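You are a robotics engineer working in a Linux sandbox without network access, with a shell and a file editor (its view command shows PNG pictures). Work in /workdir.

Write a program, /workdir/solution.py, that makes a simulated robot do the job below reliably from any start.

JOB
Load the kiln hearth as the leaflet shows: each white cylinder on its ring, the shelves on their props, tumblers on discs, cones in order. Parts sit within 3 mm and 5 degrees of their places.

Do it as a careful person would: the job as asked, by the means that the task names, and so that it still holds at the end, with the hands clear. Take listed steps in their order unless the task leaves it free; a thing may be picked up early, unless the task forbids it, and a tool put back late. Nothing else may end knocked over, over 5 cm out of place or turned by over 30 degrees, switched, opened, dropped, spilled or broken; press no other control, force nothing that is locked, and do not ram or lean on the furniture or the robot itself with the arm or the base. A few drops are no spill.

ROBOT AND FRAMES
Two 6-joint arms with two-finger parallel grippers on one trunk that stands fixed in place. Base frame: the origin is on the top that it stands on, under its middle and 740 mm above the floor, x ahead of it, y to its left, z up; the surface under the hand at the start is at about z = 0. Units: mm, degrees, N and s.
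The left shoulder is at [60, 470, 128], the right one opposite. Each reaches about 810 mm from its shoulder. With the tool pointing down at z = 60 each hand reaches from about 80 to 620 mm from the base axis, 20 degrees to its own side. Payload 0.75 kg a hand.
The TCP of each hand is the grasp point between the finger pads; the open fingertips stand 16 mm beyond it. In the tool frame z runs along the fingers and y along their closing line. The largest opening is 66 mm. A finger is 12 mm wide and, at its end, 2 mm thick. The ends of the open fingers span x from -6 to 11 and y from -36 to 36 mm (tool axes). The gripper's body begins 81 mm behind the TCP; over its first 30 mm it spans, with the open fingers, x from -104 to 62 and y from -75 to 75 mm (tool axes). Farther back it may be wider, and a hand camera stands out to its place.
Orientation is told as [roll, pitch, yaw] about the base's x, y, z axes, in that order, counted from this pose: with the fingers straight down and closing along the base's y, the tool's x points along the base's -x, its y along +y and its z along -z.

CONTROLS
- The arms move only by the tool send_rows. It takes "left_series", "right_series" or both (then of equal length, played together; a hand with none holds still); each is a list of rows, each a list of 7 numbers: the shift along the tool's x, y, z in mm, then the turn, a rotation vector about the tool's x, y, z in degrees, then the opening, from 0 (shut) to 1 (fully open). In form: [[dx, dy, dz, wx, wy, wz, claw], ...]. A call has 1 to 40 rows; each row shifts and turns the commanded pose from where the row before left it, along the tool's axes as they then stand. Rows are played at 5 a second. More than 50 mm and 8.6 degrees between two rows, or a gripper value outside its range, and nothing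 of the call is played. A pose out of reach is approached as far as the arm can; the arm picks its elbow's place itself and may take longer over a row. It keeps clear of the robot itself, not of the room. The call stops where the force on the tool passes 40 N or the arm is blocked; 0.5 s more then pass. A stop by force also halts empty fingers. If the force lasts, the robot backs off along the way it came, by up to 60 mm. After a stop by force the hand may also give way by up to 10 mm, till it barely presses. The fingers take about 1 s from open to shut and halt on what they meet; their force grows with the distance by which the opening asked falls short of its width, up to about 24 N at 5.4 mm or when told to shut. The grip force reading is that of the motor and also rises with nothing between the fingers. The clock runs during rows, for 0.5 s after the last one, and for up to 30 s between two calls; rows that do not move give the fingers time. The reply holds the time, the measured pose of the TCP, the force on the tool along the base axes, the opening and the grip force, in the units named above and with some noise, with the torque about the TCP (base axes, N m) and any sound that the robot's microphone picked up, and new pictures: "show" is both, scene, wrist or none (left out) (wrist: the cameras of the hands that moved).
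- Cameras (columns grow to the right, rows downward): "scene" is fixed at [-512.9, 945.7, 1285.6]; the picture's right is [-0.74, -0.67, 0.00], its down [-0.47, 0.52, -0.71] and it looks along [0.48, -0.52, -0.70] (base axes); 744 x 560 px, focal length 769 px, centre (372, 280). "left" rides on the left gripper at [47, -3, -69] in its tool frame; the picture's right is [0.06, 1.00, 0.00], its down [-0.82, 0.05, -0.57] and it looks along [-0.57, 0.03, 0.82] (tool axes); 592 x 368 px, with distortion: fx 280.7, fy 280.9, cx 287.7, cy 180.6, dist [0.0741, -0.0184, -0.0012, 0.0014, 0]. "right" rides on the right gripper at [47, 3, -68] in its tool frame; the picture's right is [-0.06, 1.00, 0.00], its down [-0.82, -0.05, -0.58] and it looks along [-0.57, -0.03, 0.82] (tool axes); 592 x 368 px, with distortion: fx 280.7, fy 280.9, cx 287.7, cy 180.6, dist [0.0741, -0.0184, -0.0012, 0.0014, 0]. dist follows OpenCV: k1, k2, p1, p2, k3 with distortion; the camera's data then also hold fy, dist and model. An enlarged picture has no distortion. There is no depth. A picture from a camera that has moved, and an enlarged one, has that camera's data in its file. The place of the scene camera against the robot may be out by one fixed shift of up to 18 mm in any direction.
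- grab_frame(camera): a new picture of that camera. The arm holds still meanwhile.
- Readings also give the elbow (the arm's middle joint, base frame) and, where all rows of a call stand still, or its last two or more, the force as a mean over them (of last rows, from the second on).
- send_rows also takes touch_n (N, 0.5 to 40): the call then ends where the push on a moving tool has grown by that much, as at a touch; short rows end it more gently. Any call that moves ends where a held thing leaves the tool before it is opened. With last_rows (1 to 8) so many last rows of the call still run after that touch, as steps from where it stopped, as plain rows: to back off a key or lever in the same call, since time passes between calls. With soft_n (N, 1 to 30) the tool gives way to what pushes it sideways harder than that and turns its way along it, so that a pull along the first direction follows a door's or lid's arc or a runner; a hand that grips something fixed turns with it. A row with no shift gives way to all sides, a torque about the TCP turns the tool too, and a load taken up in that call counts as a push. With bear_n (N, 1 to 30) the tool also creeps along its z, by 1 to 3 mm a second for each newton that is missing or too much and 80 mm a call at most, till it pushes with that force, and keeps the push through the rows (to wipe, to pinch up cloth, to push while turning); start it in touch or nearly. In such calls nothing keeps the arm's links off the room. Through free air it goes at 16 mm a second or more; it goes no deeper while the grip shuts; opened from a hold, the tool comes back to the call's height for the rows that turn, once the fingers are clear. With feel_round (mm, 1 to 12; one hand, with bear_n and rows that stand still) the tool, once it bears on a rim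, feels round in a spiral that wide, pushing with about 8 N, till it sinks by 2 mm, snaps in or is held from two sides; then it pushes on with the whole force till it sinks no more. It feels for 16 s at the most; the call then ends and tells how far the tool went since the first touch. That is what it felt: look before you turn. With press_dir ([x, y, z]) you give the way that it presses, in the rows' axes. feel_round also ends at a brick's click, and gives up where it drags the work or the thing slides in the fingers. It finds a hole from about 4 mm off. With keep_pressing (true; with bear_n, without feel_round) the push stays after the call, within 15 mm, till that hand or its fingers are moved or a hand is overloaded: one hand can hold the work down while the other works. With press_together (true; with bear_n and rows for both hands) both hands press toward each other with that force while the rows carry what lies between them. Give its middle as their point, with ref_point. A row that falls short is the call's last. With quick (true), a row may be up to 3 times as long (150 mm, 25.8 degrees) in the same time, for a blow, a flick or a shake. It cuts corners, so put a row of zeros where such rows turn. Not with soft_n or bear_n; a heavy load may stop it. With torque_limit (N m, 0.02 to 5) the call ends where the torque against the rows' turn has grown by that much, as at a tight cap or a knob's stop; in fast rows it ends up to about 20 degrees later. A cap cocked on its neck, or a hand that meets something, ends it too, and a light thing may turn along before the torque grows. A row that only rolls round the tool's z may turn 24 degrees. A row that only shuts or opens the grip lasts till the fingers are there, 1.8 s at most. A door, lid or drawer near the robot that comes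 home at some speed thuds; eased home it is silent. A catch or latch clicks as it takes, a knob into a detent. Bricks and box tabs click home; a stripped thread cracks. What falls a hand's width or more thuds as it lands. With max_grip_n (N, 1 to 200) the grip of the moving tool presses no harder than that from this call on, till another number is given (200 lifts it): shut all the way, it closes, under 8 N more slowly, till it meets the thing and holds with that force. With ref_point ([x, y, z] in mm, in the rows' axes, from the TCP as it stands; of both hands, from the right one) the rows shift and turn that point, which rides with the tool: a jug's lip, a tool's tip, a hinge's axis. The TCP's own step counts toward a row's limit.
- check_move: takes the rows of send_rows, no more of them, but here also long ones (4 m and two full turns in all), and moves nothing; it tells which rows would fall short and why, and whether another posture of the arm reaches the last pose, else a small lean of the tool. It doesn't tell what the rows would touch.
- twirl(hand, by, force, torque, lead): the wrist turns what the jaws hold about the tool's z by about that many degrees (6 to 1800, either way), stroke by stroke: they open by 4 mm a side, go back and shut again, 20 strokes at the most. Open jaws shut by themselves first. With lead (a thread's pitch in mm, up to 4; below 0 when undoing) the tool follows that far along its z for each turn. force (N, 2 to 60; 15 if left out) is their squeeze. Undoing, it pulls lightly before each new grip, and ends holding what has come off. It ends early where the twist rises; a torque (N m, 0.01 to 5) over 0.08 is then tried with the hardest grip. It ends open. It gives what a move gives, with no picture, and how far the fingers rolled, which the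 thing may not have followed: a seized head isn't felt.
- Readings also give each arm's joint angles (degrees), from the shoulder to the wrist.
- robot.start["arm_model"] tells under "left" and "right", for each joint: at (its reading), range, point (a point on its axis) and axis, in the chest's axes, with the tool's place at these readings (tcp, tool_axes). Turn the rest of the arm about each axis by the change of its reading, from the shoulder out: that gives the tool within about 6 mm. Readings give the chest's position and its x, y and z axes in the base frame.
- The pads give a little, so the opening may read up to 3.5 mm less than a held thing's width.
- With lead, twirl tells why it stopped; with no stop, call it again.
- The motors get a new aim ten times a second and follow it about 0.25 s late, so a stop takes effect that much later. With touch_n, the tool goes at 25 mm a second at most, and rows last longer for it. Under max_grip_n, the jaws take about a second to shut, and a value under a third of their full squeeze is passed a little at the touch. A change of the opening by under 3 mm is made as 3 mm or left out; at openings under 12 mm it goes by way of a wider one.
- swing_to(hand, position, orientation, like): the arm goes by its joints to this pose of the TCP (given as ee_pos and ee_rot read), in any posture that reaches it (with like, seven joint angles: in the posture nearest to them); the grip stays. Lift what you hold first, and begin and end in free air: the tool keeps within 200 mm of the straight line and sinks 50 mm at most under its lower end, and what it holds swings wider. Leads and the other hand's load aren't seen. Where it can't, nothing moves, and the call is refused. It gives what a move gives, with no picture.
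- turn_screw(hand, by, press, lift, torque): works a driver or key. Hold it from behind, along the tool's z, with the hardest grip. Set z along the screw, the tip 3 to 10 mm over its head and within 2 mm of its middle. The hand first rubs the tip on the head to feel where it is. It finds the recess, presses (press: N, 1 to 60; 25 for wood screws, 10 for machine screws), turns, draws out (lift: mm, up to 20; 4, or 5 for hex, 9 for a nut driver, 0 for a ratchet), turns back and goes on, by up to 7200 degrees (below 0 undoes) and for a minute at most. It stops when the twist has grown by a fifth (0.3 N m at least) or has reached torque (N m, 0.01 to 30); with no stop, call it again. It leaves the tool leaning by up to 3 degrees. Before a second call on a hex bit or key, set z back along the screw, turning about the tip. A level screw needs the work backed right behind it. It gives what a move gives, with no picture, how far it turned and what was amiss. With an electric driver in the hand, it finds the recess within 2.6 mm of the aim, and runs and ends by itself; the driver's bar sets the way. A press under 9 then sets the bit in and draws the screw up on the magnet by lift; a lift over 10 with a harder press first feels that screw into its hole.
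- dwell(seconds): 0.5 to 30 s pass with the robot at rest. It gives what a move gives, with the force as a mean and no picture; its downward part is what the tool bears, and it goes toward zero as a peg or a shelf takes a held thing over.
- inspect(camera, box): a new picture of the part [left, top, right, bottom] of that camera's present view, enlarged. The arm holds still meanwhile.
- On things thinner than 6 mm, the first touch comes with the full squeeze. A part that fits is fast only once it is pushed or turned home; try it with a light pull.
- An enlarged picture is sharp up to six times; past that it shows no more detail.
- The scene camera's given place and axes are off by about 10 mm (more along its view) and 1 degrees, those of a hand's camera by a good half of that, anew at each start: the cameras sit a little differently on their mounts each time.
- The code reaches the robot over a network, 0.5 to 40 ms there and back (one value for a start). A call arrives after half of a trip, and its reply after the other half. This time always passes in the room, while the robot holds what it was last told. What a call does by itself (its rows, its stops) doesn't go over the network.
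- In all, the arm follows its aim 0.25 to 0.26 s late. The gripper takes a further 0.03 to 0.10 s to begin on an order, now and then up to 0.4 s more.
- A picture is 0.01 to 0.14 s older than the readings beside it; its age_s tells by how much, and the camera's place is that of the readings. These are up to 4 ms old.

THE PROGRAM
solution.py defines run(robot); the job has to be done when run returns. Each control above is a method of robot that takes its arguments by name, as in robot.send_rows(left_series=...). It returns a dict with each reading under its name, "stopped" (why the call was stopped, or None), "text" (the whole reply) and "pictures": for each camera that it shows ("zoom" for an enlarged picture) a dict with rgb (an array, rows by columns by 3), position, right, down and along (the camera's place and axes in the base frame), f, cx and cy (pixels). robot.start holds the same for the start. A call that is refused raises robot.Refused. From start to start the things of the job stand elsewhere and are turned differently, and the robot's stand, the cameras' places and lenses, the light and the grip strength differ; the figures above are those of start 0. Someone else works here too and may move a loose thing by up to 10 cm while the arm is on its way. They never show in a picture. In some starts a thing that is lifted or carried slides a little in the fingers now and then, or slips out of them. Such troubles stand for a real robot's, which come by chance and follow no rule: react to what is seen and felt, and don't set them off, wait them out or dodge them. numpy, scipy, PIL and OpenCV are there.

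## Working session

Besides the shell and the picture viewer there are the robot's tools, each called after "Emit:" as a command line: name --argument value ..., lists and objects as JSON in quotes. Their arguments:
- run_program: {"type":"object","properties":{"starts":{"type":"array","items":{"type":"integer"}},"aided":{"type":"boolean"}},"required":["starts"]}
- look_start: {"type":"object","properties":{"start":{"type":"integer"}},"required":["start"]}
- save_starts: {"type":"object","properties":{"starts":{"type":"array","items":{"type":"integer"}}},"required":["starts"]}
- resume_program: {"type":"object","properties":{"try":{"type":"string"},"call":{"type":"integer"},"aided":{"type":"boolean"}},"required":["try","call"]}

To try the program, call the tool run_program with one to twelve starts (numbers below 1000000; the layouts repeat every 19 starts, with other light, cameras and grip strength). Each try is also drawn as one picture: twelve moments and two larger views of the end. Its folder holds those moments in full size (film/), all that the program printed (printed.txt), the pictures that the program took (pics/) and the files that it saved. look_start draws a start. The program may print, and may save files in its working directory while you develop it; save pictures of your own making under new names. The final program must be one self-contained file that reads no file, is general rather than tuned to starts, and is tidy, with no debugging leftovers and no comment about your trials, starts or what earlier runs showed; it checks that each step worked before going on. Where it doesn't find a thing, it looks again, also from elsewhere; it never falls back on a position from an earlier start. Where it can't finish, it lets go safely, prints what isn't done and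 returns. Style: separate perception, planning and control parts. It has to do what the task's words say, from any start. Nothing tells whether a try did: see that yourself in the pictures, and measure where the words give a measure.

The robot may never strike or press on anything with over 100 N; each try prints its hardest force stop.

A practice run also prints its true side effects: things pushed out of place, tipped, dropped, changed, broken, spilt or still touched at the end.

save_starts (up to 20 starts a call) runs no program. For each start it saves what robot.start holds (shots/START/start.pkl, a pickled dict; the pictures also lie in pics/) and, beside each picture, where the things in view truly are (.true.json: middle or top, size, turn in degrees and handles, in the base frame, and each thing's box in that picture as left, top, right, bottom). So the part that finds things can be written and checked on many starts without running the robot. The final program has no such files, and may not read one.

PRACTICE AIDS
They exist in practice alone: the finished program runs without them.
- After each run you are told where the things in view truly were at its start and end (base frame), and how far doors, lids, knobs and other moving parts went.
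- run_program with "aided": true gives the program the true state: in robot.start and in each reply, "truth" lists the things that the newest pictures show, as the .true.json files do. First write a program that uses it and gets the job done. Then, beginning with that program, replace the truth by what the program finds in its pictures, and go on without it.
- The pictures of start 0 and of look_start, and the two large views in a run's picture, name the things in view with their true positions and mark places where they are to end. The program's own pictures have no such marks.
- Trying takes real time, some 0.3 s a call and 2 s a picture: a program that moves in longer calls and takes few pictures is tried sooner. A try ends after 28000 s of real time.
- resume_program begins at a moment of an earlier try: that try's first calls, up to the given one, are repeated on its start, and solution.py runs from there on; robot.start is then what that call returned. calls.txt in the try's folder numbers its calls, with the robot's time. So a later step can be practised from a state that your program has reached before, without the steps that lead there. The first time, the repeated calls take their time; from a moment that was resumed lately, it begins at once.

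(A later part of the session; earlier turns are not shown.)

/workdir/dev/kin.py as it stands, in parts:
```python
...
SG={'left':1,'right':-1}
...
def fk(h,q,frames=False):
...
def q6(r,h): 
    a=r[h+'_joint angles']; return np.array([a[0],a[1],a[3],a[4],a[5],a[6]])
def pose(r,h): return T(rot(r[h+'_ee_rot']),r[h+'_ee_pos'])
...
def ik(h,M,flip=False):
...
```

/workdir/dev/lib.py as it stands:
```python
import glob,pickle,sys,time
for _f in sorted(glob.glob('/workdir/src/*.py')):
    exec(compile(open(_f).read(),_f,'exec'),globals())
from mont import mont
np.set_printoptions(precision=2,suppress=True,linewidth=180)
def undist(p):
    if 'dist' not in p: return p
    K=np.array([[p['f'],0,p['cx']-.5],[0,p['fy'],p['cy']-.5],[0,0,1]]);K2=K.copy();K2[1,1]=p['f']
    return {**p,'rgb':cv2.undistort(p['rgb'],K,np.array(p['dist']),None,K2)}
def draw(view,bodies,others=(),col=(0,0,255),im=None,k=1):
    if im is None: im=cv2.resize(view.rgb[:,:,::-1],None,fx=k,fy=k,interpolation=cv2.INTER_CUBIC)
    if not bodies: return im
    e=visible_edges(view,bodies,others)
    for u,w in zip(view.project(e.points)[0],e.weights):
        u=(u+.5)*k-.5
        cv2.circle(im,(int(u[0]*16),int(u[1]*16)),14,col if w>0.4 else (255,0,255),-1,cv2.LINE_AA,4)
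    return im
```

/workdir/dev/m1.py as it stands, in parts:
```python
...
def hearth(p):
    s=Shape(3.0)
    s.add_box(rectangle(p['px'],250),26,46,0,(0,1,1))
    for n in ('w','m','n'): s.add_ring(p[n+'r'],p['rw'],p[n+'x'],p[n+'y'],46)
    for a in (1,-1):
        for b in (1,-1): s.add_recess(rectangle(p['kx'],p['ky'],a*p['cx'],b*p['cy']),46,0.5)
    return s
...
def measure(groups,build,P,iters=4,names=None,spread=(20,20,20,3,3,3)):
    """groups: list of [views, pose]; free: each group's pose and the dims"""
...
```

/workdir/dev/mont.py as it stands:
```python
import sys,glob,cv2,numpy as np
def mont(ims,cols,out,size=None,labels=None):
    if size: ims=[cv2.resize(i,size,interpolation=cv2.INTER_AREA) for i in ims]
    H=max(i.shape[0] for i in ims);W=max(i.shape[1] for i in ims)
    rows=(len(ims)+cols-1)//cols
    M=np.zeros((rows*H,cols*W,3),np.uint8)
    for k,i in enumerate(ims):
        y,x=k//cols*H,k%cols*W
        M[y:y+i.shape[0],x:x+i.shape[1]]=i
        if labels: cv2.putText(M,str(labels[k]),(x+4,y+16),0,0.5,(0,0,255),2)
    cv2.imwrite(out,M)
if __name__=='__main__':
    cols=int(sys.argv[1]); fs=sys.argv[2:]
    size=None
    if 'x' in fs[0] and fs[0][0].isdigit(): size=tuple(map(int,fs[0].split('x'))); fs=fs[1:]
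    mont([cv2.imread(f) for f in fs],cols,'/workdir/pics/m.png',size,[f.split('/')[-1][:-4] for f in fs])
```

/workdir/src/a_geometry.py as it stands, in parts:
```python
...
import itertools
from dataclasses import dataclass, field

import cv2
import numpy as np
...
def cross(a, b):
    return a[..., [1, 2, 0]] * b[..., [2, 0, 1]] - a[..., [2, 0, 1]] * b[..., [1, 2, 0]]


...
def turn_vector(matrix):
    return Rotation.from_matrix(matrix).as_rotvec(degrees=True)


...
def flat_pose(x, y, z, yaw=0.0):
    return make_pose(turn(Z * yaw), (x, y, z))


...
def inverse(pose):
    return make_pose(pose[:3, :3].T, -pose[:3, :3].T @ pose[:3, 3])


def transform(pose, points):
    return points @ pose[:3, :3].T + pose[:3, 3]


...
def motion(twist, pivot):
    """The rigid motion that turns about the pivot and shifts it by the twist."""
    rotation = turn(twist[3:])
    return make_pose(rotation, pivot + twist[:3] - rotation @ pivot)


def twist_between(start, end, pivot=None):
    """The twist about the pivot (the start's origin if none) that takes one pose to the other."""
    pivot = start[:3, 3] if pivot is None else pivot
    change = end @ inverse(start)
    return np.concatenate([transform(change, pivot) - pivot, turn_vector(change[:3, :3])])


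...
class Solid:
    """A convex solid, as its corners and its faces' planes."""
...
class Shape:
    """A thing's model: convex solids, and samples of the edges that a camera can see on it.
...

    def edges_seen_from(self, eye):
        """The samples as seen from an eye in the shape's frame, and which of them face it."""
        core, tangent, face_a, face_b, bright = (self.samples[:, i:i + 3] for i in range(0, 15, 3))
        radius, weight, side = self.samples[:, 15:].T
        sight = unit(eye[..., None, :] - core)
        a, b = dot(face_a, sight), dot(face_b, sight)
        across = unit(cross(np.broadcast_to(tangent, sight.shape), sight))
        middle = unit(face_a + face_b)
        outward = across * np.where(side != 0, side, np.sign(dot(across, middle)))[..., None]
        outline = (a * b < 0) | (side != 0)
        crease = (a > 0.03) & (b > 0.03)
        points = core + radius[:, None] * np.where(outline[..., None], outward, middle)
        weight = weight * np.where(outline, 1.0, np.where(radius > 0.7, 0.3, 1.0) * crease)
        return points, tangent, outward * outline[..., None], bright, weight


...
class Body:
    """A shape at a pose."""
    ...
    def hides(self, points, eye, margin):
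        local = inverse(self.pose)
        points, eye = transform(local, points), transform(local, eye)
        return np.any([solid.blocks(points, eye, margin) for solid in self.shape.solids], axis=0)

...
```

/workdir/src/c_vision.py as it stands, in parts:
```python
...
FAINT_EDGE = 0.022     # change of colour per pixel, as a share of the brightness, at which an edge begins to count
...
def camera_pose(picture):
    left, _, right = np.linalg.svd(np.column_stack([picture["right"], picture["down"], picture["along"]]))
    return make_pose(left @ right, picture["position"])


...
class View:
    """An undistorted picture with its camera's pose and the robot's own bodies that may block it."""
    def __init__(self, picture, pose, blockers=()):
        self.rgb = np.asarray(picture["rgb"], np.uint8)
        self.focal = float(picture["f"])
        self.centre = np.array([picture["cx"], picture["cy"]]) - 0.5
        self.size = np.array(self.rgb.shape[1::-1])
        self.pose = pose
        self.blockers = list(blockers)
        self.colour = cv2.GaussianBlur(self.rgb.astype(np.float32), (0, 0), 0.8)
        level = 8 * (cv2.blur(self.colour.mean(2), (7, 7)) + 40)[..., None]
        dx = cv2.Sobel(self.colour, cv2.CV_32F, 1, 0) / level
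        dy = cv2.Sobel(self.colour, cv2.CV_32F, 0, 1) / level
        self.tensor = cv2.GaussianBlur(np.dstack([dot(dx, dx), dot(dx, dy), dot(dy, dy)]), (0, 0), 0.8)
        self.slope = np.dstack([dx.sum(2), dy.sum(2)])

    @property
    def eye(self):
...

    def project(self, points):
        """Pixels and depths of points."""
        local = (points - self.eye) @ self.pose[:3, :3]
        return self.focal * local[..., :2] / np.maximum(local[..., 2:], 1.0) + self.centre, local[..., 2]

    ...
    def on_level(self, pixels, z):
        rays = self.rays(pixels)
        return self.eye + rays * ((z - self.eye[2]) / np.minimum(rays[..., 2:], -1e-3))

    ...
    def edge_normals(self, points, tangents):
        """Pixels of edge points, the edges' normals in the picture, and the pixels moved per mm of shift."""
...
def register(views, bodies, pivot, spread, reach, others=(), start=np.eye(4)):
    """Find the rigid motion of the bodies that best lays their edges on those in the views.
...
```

```bash
cd /workdir
cat >> src/c_vision.py <<'EOF'


DIRECTIONS = 12


def edge_chart(view, cell):
    """Per edge direction and cell of pixels: how far the picture speaks for (+) or against (-) an edge there."""
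    if cell not in view.charts:
        xx, xy, yy = np.moveaxis(view.tensor, -1, 0)
        angles = np.arange(DIRECTIONS) * np.pi / DIRECTIONS
        kernel = np.ones((cell, cell), np.uint8)
        layers = []
        for c, s in zip(np.cos(angles).astype(np.float32), np.sin(angles).astype(np.float32)):
            power = np.maximum(8 * (c * c * xx + 2 * c * s * xy + s * s * yy) - 7 * (xx + yy), 0)
            power = cv2.dilate(power, kernel, anchor=(0, 0))[::cell, ::cell]
            layer = power / (power + FAINT_EDGE ** 2)
            layer = np.maximum(layer, 0.6 * cv2.dilate(layer, np.ones((3, 3), np.uint8)))
            layers.append(layer - 0.6 * cv2.blur(layer, (11, 11)) - 0.2)
        chart = np.array(layers, np.float32)
        chart *= cv2.resize(view.clear, chart.shape[:0:-1], interpolation=cv2.INTER_AREA)
        view.charts[cell] = np.pad(chart, ((0, 0), (1, 1), (1, 1)))
    return view.charts[cell]


def rate_poses(view, shape, poses, offsets, step, samples=70):
    """The evidence in one view for the shape at each pose (rows) moved by each offset (columns)."""
    rotations, positions = poses[:, :3, :3], poses[:, :3, 3]
    depth = view.project(positions.mean(0))[1]
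    if depth < 40:
        return np.zeros((len(poses), len(offsets)))
    cell = int(np.clip(round(step * view.focal / depth), 1, 24))
    chart = edge_chart(view, cell)
    eyes = np.einsum("kji,kj->ki", rotations, view.eye - positions)
    points, tangents, _, _, weights = shape.thinned(2 * samples).edges_seen_from(eyes)
    strongest = np.argsort(-weights, axis=1, kind="stable")[:, :int((weights > 0).sum(1).max())]
    weights = np.take_along_axis(weights, strongest, 1).astype(np.float32)
    points = np.take_along_axis(points, strongest[..., None], 1) @ rotations.transpose(0, 2, 1) + positions[:, None]
    normals = view.edge_normals(points, tangents[strongest] @ rotations.transpose(0, 2, 1))[1]
    layer = np.round(np.arctan2(normals[..., 1], normals[..., 0]) / np.pi * DIRECTIONS).astype(np.int32) % DIRECTIONS
    local = ((points - view.eye) @ view.pose[:3, :3]).astype(np.float32)
    moves = (offsets @ view.pose[:3, :3]).astype(np.float32)
    origin = ((view.centre + 0.5) / cell + 1).astype(np.float32)
    _, height, width = chart.shape
    ratings = np.empty((len(poses), len(offsets)))
    batch = max(1, 100000 // (len(offsets) * local.shape[1]))
    for first in range(0, len(poses), batch):
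        rows = slice(first, first + batch)
        x, y, z = (local[rows, None, :, i] + moves[:, i, None] for i in range(3))
        scale = np.float32(view.focal / cell) / np.maximum(z, 10)
        column = np.clip(x * scale + origin[0], 0, width - 1).astype(np.int32)
        row = np.clip(y * scale + origin[1], 0, height - 1).astype(np.int32)
        found = chart.ravel()[(layer[rows, None] * height + row) * width + column]
        ratings[rows] = (found @ weights[rows, :, None])[..., 0]
    return ratings
EOF
python3 - <<'EOF'
import re
p='/workdir/src/c_vision.py'; s=open(p).read()
s=s.replace('''        self.slope = np.dstack([dx.sum(2), dy.sum(2)])
''','''        self.slope = np.dstack([dx.sum(2), dy.sum(2)])
        self.charts = {}
''')
s=s.replace('''    def project(self, points):''','''    @cached_property
    def clear(self):
        """A coarse map of the picture: 1 where the robot does not block it."""
        columns, rows = (np.linspace(0, size, size // 6, endpoint=False) + 3 for size in self.size)
        pixels = np.stack(np.meshgrid(columns, rows), -1)
        ground = self.on_level(pixels.reshape(-1, 2), 0.0)
        blocked = np.any([body.hides(ground, self.eye, 1.5) for body in self.blockers] + [ground[:, 0] > 1e4], axis=0)
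        return (~blocked).reshape(pixels.shape[:2]).astype(np.float32)

    def project(self, points):''')
open(p,'w').write(s)
p='/workdir/src/a_geometry.py'; s=open(p).read()
s=s.replace("from dataclasses import dataclass, field\n","from dataclasses import dataclass, field\nfrom functools import cached_property\n")
s=s.replace('''    def edges_seen_from(self, eye):''','''    def thinned(self, count):
        """The same shape with at most so many edge samples."""
        thin = Shape(self.spacing)
        thin.solids = self.solids
        thin.samples = self.samples[np.unique(np.linspace(0, len(self.samples) - 1, count).astype(int))]
        return thin

    def edges_seen_from(self, eye):''')
open(p,'w').write(s)
EOF
cat > dev/m2.py <<'EOF'
from lib import *
import kin
from m1 import hearth
P=dict(px=176,wr=31,mr=26,nr=21,rw=1.8,wx=43,wy=0,mx=-43,my=-34,nx=-43,ny=40,kx=58.5,ky=30.4,cx=43,cy=94)
HS=hearth(P)
def finger(gap):
    s=Shape()
    for g in (1,-1):
        pts=[[-4,0,16],[5,0,16],[-4,3,16],[5,3,16],[-33,3,-50],[37,3,-50],[-33,29,-50],[37,29,-50]]
        s.solids.append(Solid(np.array([[x,g*(y+gap/2-1),z] for x,y,z in pts],float)))
    return s
FS=finger(66)
res={}
for s,(x,y,yaw) in {16:(356,36,3),10:(343,90,-2),6:(354,44,3)}.items():
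    L=pickle.load(open(f'/workdir/runs/006_start{s}/log.pkl','rb'))
    H=flat_pose(x,y,0,yaw)@flat_pose(15,0,0); out=[]; t=time.time()
    for i,(k,a,r) in enumerate(L):
        if k!='go' or a[0] not in r['pictures']: continue
        h=a[0]
        hp=[tt for tt in r['truth'] if tt['name']=='kiln hearth']
        if not hp or abs(hp[0]['centre'][0]-x)>0: continue
        p=undist(r['pictures'][h]); tool=kin.pose(r,h); cam=camera_pose(p)
        v=View(p,cam,[Body(FS,tool)])
        g=np.arange(-7,7.1,1); 
        tw=[np.r_[0,0,0,cam[:3,:3]@np.array([a_,b_,c_])] for a_ in g for b_ in g for c_ in (-6,-3,0,3,6)]
        poses=np.array([motion(t_,v.eye)@H for t_ in tw])
        sc=rate_poses(v,HS,poses,np.zeros((1,3)),5,150)[:,0]
        best=None
        for j in np.argsort(-sc)[:3]:
            f=register([v],[Body(HS,H)],v.eye,(15,15,15,4,4,4),8,start=poses[j]@inverse(H))
            if best is None or f.evidence>best.evidence: best=f
        true=inverse(best.shift)@cam
        out.append(dict(i=i,h=h,tool=tool,cam=cam,true=true,info=best.information,sup=best.support,ev=best.evidence,cmd=a[1],F=r[h+'_wrist_force'],Tq=r[h+'_wrist_torque'],q=kin.q6(r,h)))
        if s==16 and i<48: print(i,h[0],kin.q6(r,h).round(0),round(best.support,2),int(best.evidence),(inverse(cam)@true)[:3,3].round(1),turn_vector((inverse(cam)@true)[:3,:3]).round(2))
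    res[s]=(H,out); print(s,len(out),time.time()-t)
pickle.dump(res,open('/workdir/dev/cal.pkl','wb'))
EOF
cd dev; time python3 m2.py
```

```text
11 l [ 29.  -1. 115.  54.  66.  -2.] 0.79 468 [ 1.4 -8.8  4.9] [-0.71  0.93  3.34]
12 l [  61.   11.   75.  -15.   74. -126.] 0.88 550 [5.1 3.7 2.3] [ 2.25 -1.16  1.52]
13 l [ 54.  10.  86.  -4.  66. -64.] 0.87 504 [-1.9  3.5  4.6] [1.36 0.53 3.08]
14 l [ 70.   9.  79. -19.  67. 165.] 0.84 561 [ 5.8 -5.  -1.4] [ 0.04 -2.8   0.78]
15 l [ 38.  -6. 105.  18.  60. -54.] 0.79 523 [-3.2 -0.7  3.7] [0.92 0.34 3.25]
16 l [ 72.  -6.  97. -30.  72. -44.] 0.81 542 [0.8 5.6 3.2] [0.66 1.08 3.2 ]
17 l [  72.   22.   67.  -38.   81. -107.] 0.92 544 [ 5.1  5.9 -1.5] [ 2.47 -0.32  1.75]
18 l [36. -2. 88. 32. 76. 74.] 0.86 563 [ 2.6 -8.9  6. ] [-2.63 -0.83  1.85]
19 l [ 69.  -8. 120. -21.  28. 123.] 0.83 520 [ 1.  -8.8 -2.4] [-0.68 -2.44  2.43]
20 l [ 34.  -6. 101.  20.  74. -32.] 0.81 578 [-3.9 -2.9  4.4] [0.35 1.15 3.21]
22 l [ 34.  -6. 101.  20.  74. -32.] 0.81 576 [-3.9 -2.5  4.2] [0.41 1.13 3.19]
24 l [ 34.  -6. 101.  20.  74. -32.] 0.81 575 [-4.  -2.7  4. ] [0.38 1.17 3.21]
26 l [ 34.  -5. 101.  21.  74. -32.] 0.82 574 [-4.1 -2.7  4.1] [0.42 1.17 3.22]
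28 l [ 34.  -7. 101.  21.  74. -32.] 0.82 586 [-3.9 -2.5  4. ] [0.38 1.12 3.21]
30 l [ 34.  -6. 102.  21.  74. -32.] 0.8 568 [-3.7 -2.7  4.3] [0.45 1.15 3.2 ]
32 l [ 34.  -6. 101.  20.  74. -32.] 0.8 571 [-3.8 -2.6  4.2] [0.42 1.11 3.2 ]
34 l [ 34.  -6. 101.  21.  74. -32.] 0.79 563 [-4.1 -2.8  4.3] [0.38 1.13 3.23]
36 l [ 34.  -6. 101.  20.  74. -32.] 0.82 579 [-4.1 -2.9  4.1] [0.36 1.15 3.25]
38 l [ 34.  -6. 101.  20.  74. -32.] 0.82 584 [-3.8 -2.6  4. ] [0.38 1.15 3.21]
40 l [ 34.  -6. 101.  20.  74. -32.] 0.81 576 [-4.1 -2.9  4.2] [0.38 1.16 3.23]
42 l [ 34.  -6. 101.  20.  74. -32.] 0.82 582 [-4.  -2.9  4.2] [0.37 1.15 3.2 ]
44 l [ 34.  -6. 101.  21.  74. -32.] 0.81 578 [-4.1 -2.7  3.9] [0.38 1.14 3.21]
45 l [  72.  -38.  140.  -48.   25. -153.] 0.73 546 [ 8.  -5.7 -1.8] [ 0.95 -1.74  2.78]
46 l [ 17.  -4. 104.  60.  76.  69.] 0.86 610 [ 4.3 -4.6  8.8] [-2.28 -0.24  1.88]
47 l [ 36.  10.  94.  42.  49. 141.] 0.88 571 [ 6.  -1.8  7.7] [-0.8  -2.52  1.61]
16 84 15.086348533630371
10 84 12.68671441078186
6 30 4.977864027023315
real	0m33.369s
user	0m31.300s
sys	0m2.502s
```

```bash
cd /workdir/dev; cat > m3.py <<'EOF'
from lib import *
import kin
res=pickle.load(open('cal.pkl','rb'))
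def getq(o):
    qs=[kin.ik(o['h'],o['tool'],f) for f in (False,True)]
    qs=[q for q in qs if q is not None]
    if not qs: return None
    q=min(qs,key=lambda q:np.abs((q-o['q']+180)%360-180).sum())
    return q
AX=[Z,Y,Y,X,Y,X]
def torques(h,q,ms=((1,(30,0,150),0.8),(2,(100,0,0),0.4),(3,(50,0,0),0.4),(4,(40,0,0),0.12),(5,(-35,0,12),0.6))):
    M,F=kin.fk(h,q,True); tau=np.zeros(6); s=kin.SG[h]; sg=[-s,1,1,-s,1,-s]
    for k,c,m in ms:
        p=transform(F[k],np.array(c,float))
        for j in range(k+1): tau[j]+=sg[j]*(F[j][:3,:3]@AX[j])@np.cross(p-F[j][:3,3],[0,0,-9.81*m])/1000
    return tau
def run(s,h,free,show=False):
    H,out=res[s]; O=[o for o in out if o['h']==h and o['sup']>0.7 and o['ev']>250 and not 21<o['i']<45 and not(76<o['i']<101)]
    for o in O: o['qq']=getq(o)
    O=[o for o in O if o['qq'] is not None and o['qq'][2]>20]
    for o in O: o['tau']=torques(h,o['qq'])
    C=inverse(O[0]['tool'])@O[0]['cam']
    sig=dict(off=[3]*6,mount=[5]*3+[2]*3,hearth=[3,3,.01,.01,.01,1],comp=[1e-3,1,1,1,1,1e-3],play=[1e-3,1,1,1,1,1e-3],base=[5,5,5,1,1,1],ecc=[1]*12,gain=[1]*6,len=[3]*3)
    names=free; idx=np.cumsum([0]+[len(sig[n]) for n in names]); S=np.concatenate([sig[n] for n in names])
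    def errs(x):
        p={n:np.zeros(len(v)) for n,v in sig.items()}; p.update({n:x[idx[i]:idx[i+1]] for i,n in enumerate(names)})
        E=[]
        for o in O:
            q0=o['qq']; q=q0+p['off']+p['comp']*o['tau']+p['play']*np.tanh(o['tau']/0.05)+p['ecc'][:6]*np.sin(np.radians(q0))+p['ecc'][6:]*np.cos(np.radians(q0))+p['gain']*q0/100
            M,F=kin.fk(h,q,True)
            M[:3,3]+=p['len'][0]*F[1][:3,2]+p['len'][1]*F[2][:3,0]+p['len'][2]*F[1][:3,0]
            pred=motion(p['base'],np.array([60,470*kin.SG[h],0.]))@M@C@motion(p['mount'],np.zeros(3))
            meas=motion(p['hearth'],H[:3,3])@o['true']
            E.append(twist_between(pred,meas))
        return np.array(E)
    W=[np.linalg.cholesky(np.linalg.inv(np.linalg.inv(o['info'])+np.diag([.2]*3+[.06]*3)**2)).T for o in O]
    def f(x): return np.concatenate([w@e for w,e in zip(W,errs(x))]+[x/S])
    r=least_squares(f,np.zeros(len(S)),loss='soft_l1',x_scale=S,max_nfev=15)
    E=errs(r.x)
    near=np.array([np.r_[e[:3]+np.cross(np.radians(e[3:]),H[:3,3]+[0,0,46]-o['true'][:3,3])] for e,o in zip(E,O)])
    print(s,h,len(O),free[3:],'cost %.0f'%r.cost,'rms',np.sqrt((E**2).mean(0)),'at hearth',np.sqrt((near**2).mean(0)))
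    if show:
        for i,n in enumerate(names): print('    ',n,r.x[idx[i]:idx[i+1]])
if __name__=='__main__':
  for s,h in ((16,'left'),(16,'right'),(10,'left'),(10,'right'),(6,'left')):
    b=['off','mount','hearth']
    for ex in ([],['comp'],['comp','play'],['comp','base'],['comp','ecc'],['comp','len'],['comp','play','base','ecc','len']):
        run(s,h,b+ex,ex==['comp','play'] or (len(ex)>4 and s==16))
EOF
time python3 m3.py
```

```text
16 left 28 [] cost 65 rms [0.67 0.36 0.49 0.09 0.15 0.05] at hearth [0.26 0.26 0.29]
16 left 28 ['comp'] cost 67 rms [0.76 0.43 0.57 0.1  0.17 0.05] at hearth [0.27 0.29 0.33]
16 left 28 ['comp', 'play'] cost 67 rms [0.79 0.44 0.59 0.1  0.18 0.05] at hearth [0.28 0.3  0.34]
     off [ 1.04  0.38 -0.41 -2.33 -0.6  -0.56]
     mount [-1.66 -2.22  2.15 -0.27  0.05  0.61]
     hearth [ 1.36 -0.85 -0.   -0.02  0.04 -0.7 ]
     comp [ 0.   -0.    0.04 -0.33  0.25 -0.  ]
     play [ 0.    0.04 -0.05  0.05 -0.03 -0.  ]
16 left 28 ['comp', 'base'] cost 33 rms [0.47 0.32 0.42 0.08 0.1  0.04] at hearth [0.21 0.22 0.25]
16 left 28 ['comp', 'ecc'] cost 59 rms [0.75 0.43 0.59 0.1  0.17 0.05] at hearth [0.28 0.25 0.33]
16 left 28 ['comp', 'len'] cost 67 rms [0.82 0.46 0.63 0.1  0.19 0.05] at hearth [0.25 0.29 0.37]
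16 left 28 ['comp', 'play', 'base', 'ecc', 'len'] cost 28 rms [0.44 0.3  0.37 0.07 0.09 0.04] at hearth [0.19 0.2  0.22]
     off [ 0.68  0.59  0.07 -2.14 -0.49 -0.43]
     mount [-1.67 -2.    1.59 -0.27  0.03  0.52]
     hearth [ 0.31  0.19  0.    0.    0.   -0.38]
     comp [-0.   -0.04 -0.08  0.15  0.36  0.  ]
     play [ 0.    0.06  0.01  0.01 -0.05  0.  ]
     base [-0.87 -0.53 -1.1   0.04 -0.39 -0.07]
     ecc [ 0.07  0.08  0.17  0.03 -0.17 -0.04  0.13 -0.11  0.19 -0.11 -0.07 -0.01]
     len [0.03 0.21 0.1 ]
16 right 14 [] cost 37 rms [0.83 0.41 0.91 0.14 0.2  0.07] at hearth [0.42 0.3  0.46]
16 right 14 ['comp'] cost 35 rms [0.82 0.44 0.9  0.14 0.17 0.06] at hearth [0.41 0.38 0.49]
16 right 14 ['comp', 'play'] cost 34 rms [0.79 0.46 0.89 0.14 0.16 0.05] at hearth [0.39 0.44 0.48]
     off [ 1.4   0.23 -0.46 -1.66 -1.47  1.29]
     mount [ 3.11 -2.2   2.76  0.14 -0.38 -0.03]
     hearth [ 2.26  3.36  0.   -0.   -0.    0.32]
     comp [-0.   -0.   -0.03 -0.03  0.18  0.  ]
     play [-0.    0.03 -0.05  0.07 -0.1   0.  ]
16 right 14 ['comp', 'base'] cost 48 rms [1.   0.81 1.03 0.21 0.25 0.06] at hearth [0.39 0.53 0.56]
16 right 14 ['comp', 'ecc'] cost 30 rms [0.75 0.3  0.84 0.13 0.17 0.06] at hearth [0.38 0.31 0.46]
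16 right 14 ['comp', 'len'] cost 31 rms [0.76 0.38 0.77 0.13 0.16 0.06] at hearth [0.4  0.39 0.4 ]
16 right 14 ['comp', 'play', 'base', 'ecc', 'len'] cost 19 rms [0.72 0.33 0.57 0.1  0.12 0.04] at hearth [0.35 0.2  0.45]
     off [ 1.47 -0.42 -0.68 -1.68 -1.3   1.1 ]
     mount [ 3.1  -0.94 -0.03  0.14 -0.45 -0.17]
     hearth [ 0.67  0.32  0.   -0.    0.    0.37]
     comp [-0.   -0.02 -0.01 -0.36 -0.22  0.  ]
     play [ 0.   -0.05 -0.07  0.06  0.09  0.  ]
     base [-1.96 -0.89 -2.9  -0.26  0.54  0.15]
     ecc [-0.33  0.02  0.09  0.02 -0.16 -0.01 -0.07  0.29  0.09  0.03 -0.13  0.  ]
     len [-0.03 -0.98  0.04]
10 left 15 [] cost 33 rms [0.71 0.39 0.82 0.11 0.22 0.08] at hearth [0.51 0.28 0.31]
10 left 15 ['comp'] cost 46 rms [0.86 0.86 0.77 0.14 0.23 0.11] at hearth [0.49 0.39 0.35]
10 left 15 ['comp', 'play'] cost 23 rms [0.56 0.39 0.76 0.1  0.15 0.05] at hearth [0.38 0.26 0.26]
     off [ 1.18 -0.48  0.88 -3.02 -0.65  2.01]
     mount [-3.18  6.75  5.52 -0.56 -0.22 -0.7 ]
     hearth [-0.55  0.91 -0.    0.   -0.01  0.06]
     comp [-0.    0.01 -0.17  0.55  0.48  0.  ]
     play [-0.   -0.05  0.09  0.02 -0.02  0.  ]
10 left 15 ['comp', 'base'] cost 12 rms [0.41 0.29 0.41 0.07 0.09 0.06] at hearth [0.22 0.21 0.16]
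10 left 15 ['comp', 'ecc'] cost 24 rms [0.61 0.36 0.85 0.09 0.17 0.05] at hearth [0.37 0.24 0.3 ]
10 left 15 ['comp', 'len'] cost 22 rms [0.6  0.38 0.82 0.1  0.16 0.05] at hearth [0.33 0.26 0.28]
10 left 15 ['comp', 'play', 'base', 'ecc', 'len'] cost 31 rms [0.86 0.83 0.89 0.16 0.19 0.06] at hearth [0.43 0.18 0.3 ]
10 right 4 [] cost 3 rms [0.18 0.12 0.2  0.04 0.05 0.01] at hearth [0.04 0.08 0.1 ]
10 right 4 ['comp'] cost 21 rms [1.33 0.65 0.51 0.12 0.04 0.11] at hearth [1.26 0.63 0.4 ]
10 right 4 ['comp', 'play'] cost 75 rms [2.88 4.29 1.48 0.24 0.42 0.72] at hearth [1.78 2.84 0.83]
     off [-0.14  0.12 -0.15 -0.43  0.07 -0.08]
     mount [ 0.23 -0.48 -0.17  0.1   0.   -0.08]
     hearth [ 0.01 -0.02  0.    0.    0.    0.04]
     comp [-0.    0.11 -0.07 -0.   -0.   -0.  ]
     play [ 0.    0.01 -0.02 -0.04  0.01 -0.  ]
10 right 4 ['comp', 'base'] cost 47 rms [2.18 2.48 0.9  0.15 0.2  0.34] at hearth [1.56 1.89 0.57]
10 right 4 ['comp', 'ecc'] cost 19 rms [1.22 0.55 0.46 0.07 0.08 0.13] at hearth [1.02 0.7  0.36]
10 right 4 ['comp', 'len'] cost 20 rms [1.3  0.6  0.51 0.11 0.04 0.1 ] at hearth [1.21 0.59 0.4 ]
10 right 4 ['comp', 'play', 'base', 'ecc', 'len'] cost 81 rms [2.99 4.73 1.6  0.24 0.45 0.76] at hearth [1.9  3.3  1.02]
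6 left 17 [] cost 34 rms [0.53 0.71 1.   0.18 0.14 0.08] at hearth [0.32 0.38 0.35]
6 left 17 ['comp'] cost 30 rms [0.45 0.65 0.97 0.16 0.11 0.08] at hearth [0.31 0.34 0.38]
6 left 17 ['comp', 'play'] cost 34 rms [0.41 0.68 0.95 0.16 0.12 0.08] at hearth [0.32 0.38 0.42]
     off [-1.56  0.14 -0.12  4.56  0.38  1.7 ]
     mount [ 1.61  1.68 -3.02 -0.03  0.41 -0.84]
     hearth [ 0.92 -4.    0.    0.01 -0.    0.61]
     comp [-0.   -0.04 -0.04 -0.21 -0.02  0.  ]
     play [-0.    0.02 -0.02 -0.02 -0.04  0.  ]
6 left 17 ['comp', 'base'] cost 22 rms [0.49 0.5  0.7  0.11 0.09 0.08] at hearth [0.25 0.28 0.39]
6 left 17 ['comp', 'ecc'] cost 104 rms [1.82 1.44 0.99 0.22 0.41 0.19] at hearth [0.55 0.6  0.43]
6 left 17 ['comp', 'len'] cost 29 rms [0.49 0.61 0.89 0.14 0.12 0.07] at hearth [0.3  0.29 0.38]
6 left 17 ['comp', 'play', 'base', 'ecc', 'len'] cost 95 rms [1.66 1.39 0.75 0.2  0.32 0.15] at hearth [0.38 0.65 0.5 ]
real	0m34.515s
user	0m39.678s
sys	0m0.039s
```

```bash
cd /workdir/dev
cat > m4.py <<'EOF'
from lib import *
import kin
from m3 import torques
rows=[]
for s in (16,6,10):
    L=pickle.load(open(f'/workdir/runs/006_start{s}/log.pkl','rb'))
    bad=set(); prev={}
    for i,(k,a,r) in enumerate(L):
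        if k!='go': continue
        h,M=a
        if 'short' in r['text'] or r['stopped']: bad.add(h)
        if h in bad: continue
        q=kin.ik(h,kin.pose(r,h)); qc=kin.ik(h,M)
        if q is None: continue
        Mq,F=kin.fk(h,q,True); sg=np.array([-kin.SG[h],1,1,-kin.SG[h],1,-kin.SG[h]])
        ax=np.array([sg[j]*F[j][:3,:3]@[Z,Y,Y,X,Y,X][j] for j in range(6)])
        tau=np.array([ax[j]@(np.cross(Mq[:3,3]-F[j][:3,3],r[h+'_wrist_force'])/1000+r[h+'_wrist_torque']) for j in range(6)])
        if h in prev: rows.append((s,h,qc-prev[h],qc-q,tau,torques(h,q),q))
        prev[h]=qc
for s,h in ((16,'left'),(6,'left'),(10,'left')):
    R=[r for r in rows if r[0]==s and r[1]==h]
    d,o,tau,g,q=(np.array([r[k] for r in R]) for k in range(2,7))
    print(s,h,len(R))
    for j in range(6):
        p=d[:,j]>1.5;n=d[:,j]<-1.5
        A=np.column_stack([tau[:,j],np.ones(len(R))]); c=np.linalg.lstsq(A,o[:,j],rcond=None)[0]
        print('  j',j,'off+ %.2f(%.2f) off- %.2f(%.2f)'%(o[p,j].mean(),o[p,j].std(),o[n,j].mean(),o[n,j].std()),'tau+ %.2f(%.2f) tau- %.2f(%.2f)'%(tau[p,j].mean(),tau[p,j].std(),tau[n,j].mean(),tau[n,j].std()),'deg/Nm',c,'res %.2f'%(o[:,j]-A@c).std(), 'corr |tau|~|g|',np.polyfit(np.abs(g[p|n,j]),np.abs(tau[p|n,j]),1) if j else '')
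EOF
python3 m4.py
```

```text
16 left 37
  j 0 off+ 0.14(0.38) off- 0.16(0.19) tau+ -0.08(0.77) tau- 0.49(1.03) deg/Nm [0.08 0.25] res 0.26 corr |tau|~|g| 
  j 1 off+ 0.71(0.21) off- -0.84(0.24) tau+ 0.31(1.17) tau- 0.17(0.58) deg/Nm [-0.09  0.35] res 0.60 corr |tau|~|g| [ 0.25 -0.34]
  j 2 off+ 0.19(0.20) off- -0.62(0.27) tau+ -3.37(1.05) tau- 4.22(0.60) deg/Nm [-0.08 -0.16] res 0.21 corr |tau|~|g| [ 3.61 -9.2 ]
  j 3 off+ 0.03(0.21) off- 0.15(0.84) tau+ -0.09(0.56) tau- 0.11(0.49) deg/Nm [ 0.09 -0.11] res 0.47 corr |tau|~|g| [ 3.38 -0.18]
  j 4 off+ 0.05(0.23) off- -0.32(0.32) tau+ 2.08(1.02) tau- -0.68(2.01) deg/Nm [ 0.02 -0.11] res 0.23 corr |tau|~|g| [0.06 1.96]
  j 5 off+ 0.29(0.36) off- -0.55(0.94) tau+ -0.02(0.04) tau- 0.04(0.07) deg/Nm [-8.8   0.18] res 0.44 corr |tau|~|g| [0.66 0.03]
6 left 6
  j 0 off+ -0.05(0.23) off- -0.08(0.06) tau+ -0.79(0.45) tau- 0.17(0.29) deg/Nm [0.13 0.  ] res 0.18 corr |tau|~|g| 
  j 1 off+ 0.51(0.10) off- -0.97(0.20) tau+ 0.68(1.48) tau- -0.25(0.06) deg/Nm [ 0.04 -0.21] res 0.71 corr |tau|~|g| [ 0.33 -0.51]
  j 2 off+ 0.16(0.08) off- -0.73(0.05) tau+ -3.21(1.43) tau- 3.91(1.10) deg/Nm [-0.11 -0.25] res 0.21 corr |tau|~|g| [  7.81 -24.45]
  j 3 off+ -0.03(0.10) off- 0.36(0.06) tau+ 0.30(0.25) tau- 0.34(0.12) deg/Nm [-0.    0.16] res 0.21 corr |tau|~|g| [1.5  0.12]
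  j 4 off+ 0.07(0.05) off- -0.10(0.27) tau+ 2.40(0.63) tau- -1.68(1.40) deg/Nm [-0.01 -0.04] res 0.21 corr |tau|~|g| [12.92  0.39]
  j 5 off+ -0.13(0.30) off- -0.07(0.30) tau+ -0.02(0.04) tau- 0.02(0.03) deg/Nm [-5.06 -0.08] res 0.22 corr |tau|~|g| [-0.86  0.05]
10 left 6
  j 0 off+ -0.10(0.15) off- -0.09(0.16) tau+ -0.44(0.31) tau- 0.08(0.49) deg/Nm [-0.16 -0.14] res 0.14 corr |tau|~|g| 
  j 1 off+ 0.52(0.08) off- -0.82(0.08) tau+ -0.49(1.05) tau- -0.30(0.03) deg/Nm [-0.21 -0.27] res 0.57 corr |tau|~|g| [-0.19  1.47]
  j 2 off+ 0.26(0.31) off- -0.65(0.09) tau+ -3.58(1.11) tau- 2.93(0.36) deg/Nm [-0.12 -0.24] res 0.33 corr |tau|~|g| [  4.07 -11.28]
  j 3 off+ 0.26(0.18) off- 0.24(0.09) tau+ 0.37(0.24) tau- 0.36(0.19) deg/Nm [-0.44  0.41] res 0.11 corr |tau|~|g| [1.83 0.08]
  j 4 off+ 0.21(0.00) off- -0.15(0.18) tau+ -0.04(0.00) tau- -1.65(1.27) deg/Nm [-0.04 -0.11] res 0.18 corr |tau|~|g| [18.33 -1.12]
  j 5 off+ -0.14(0.05) off- -0.24(0.14) tau+ -0.03(0.03) tau- -0.02(0.03) deg/Nm [-2.81 -0.26] res 0.08 corr |tau|~|g| [-0.39  0.04]
```

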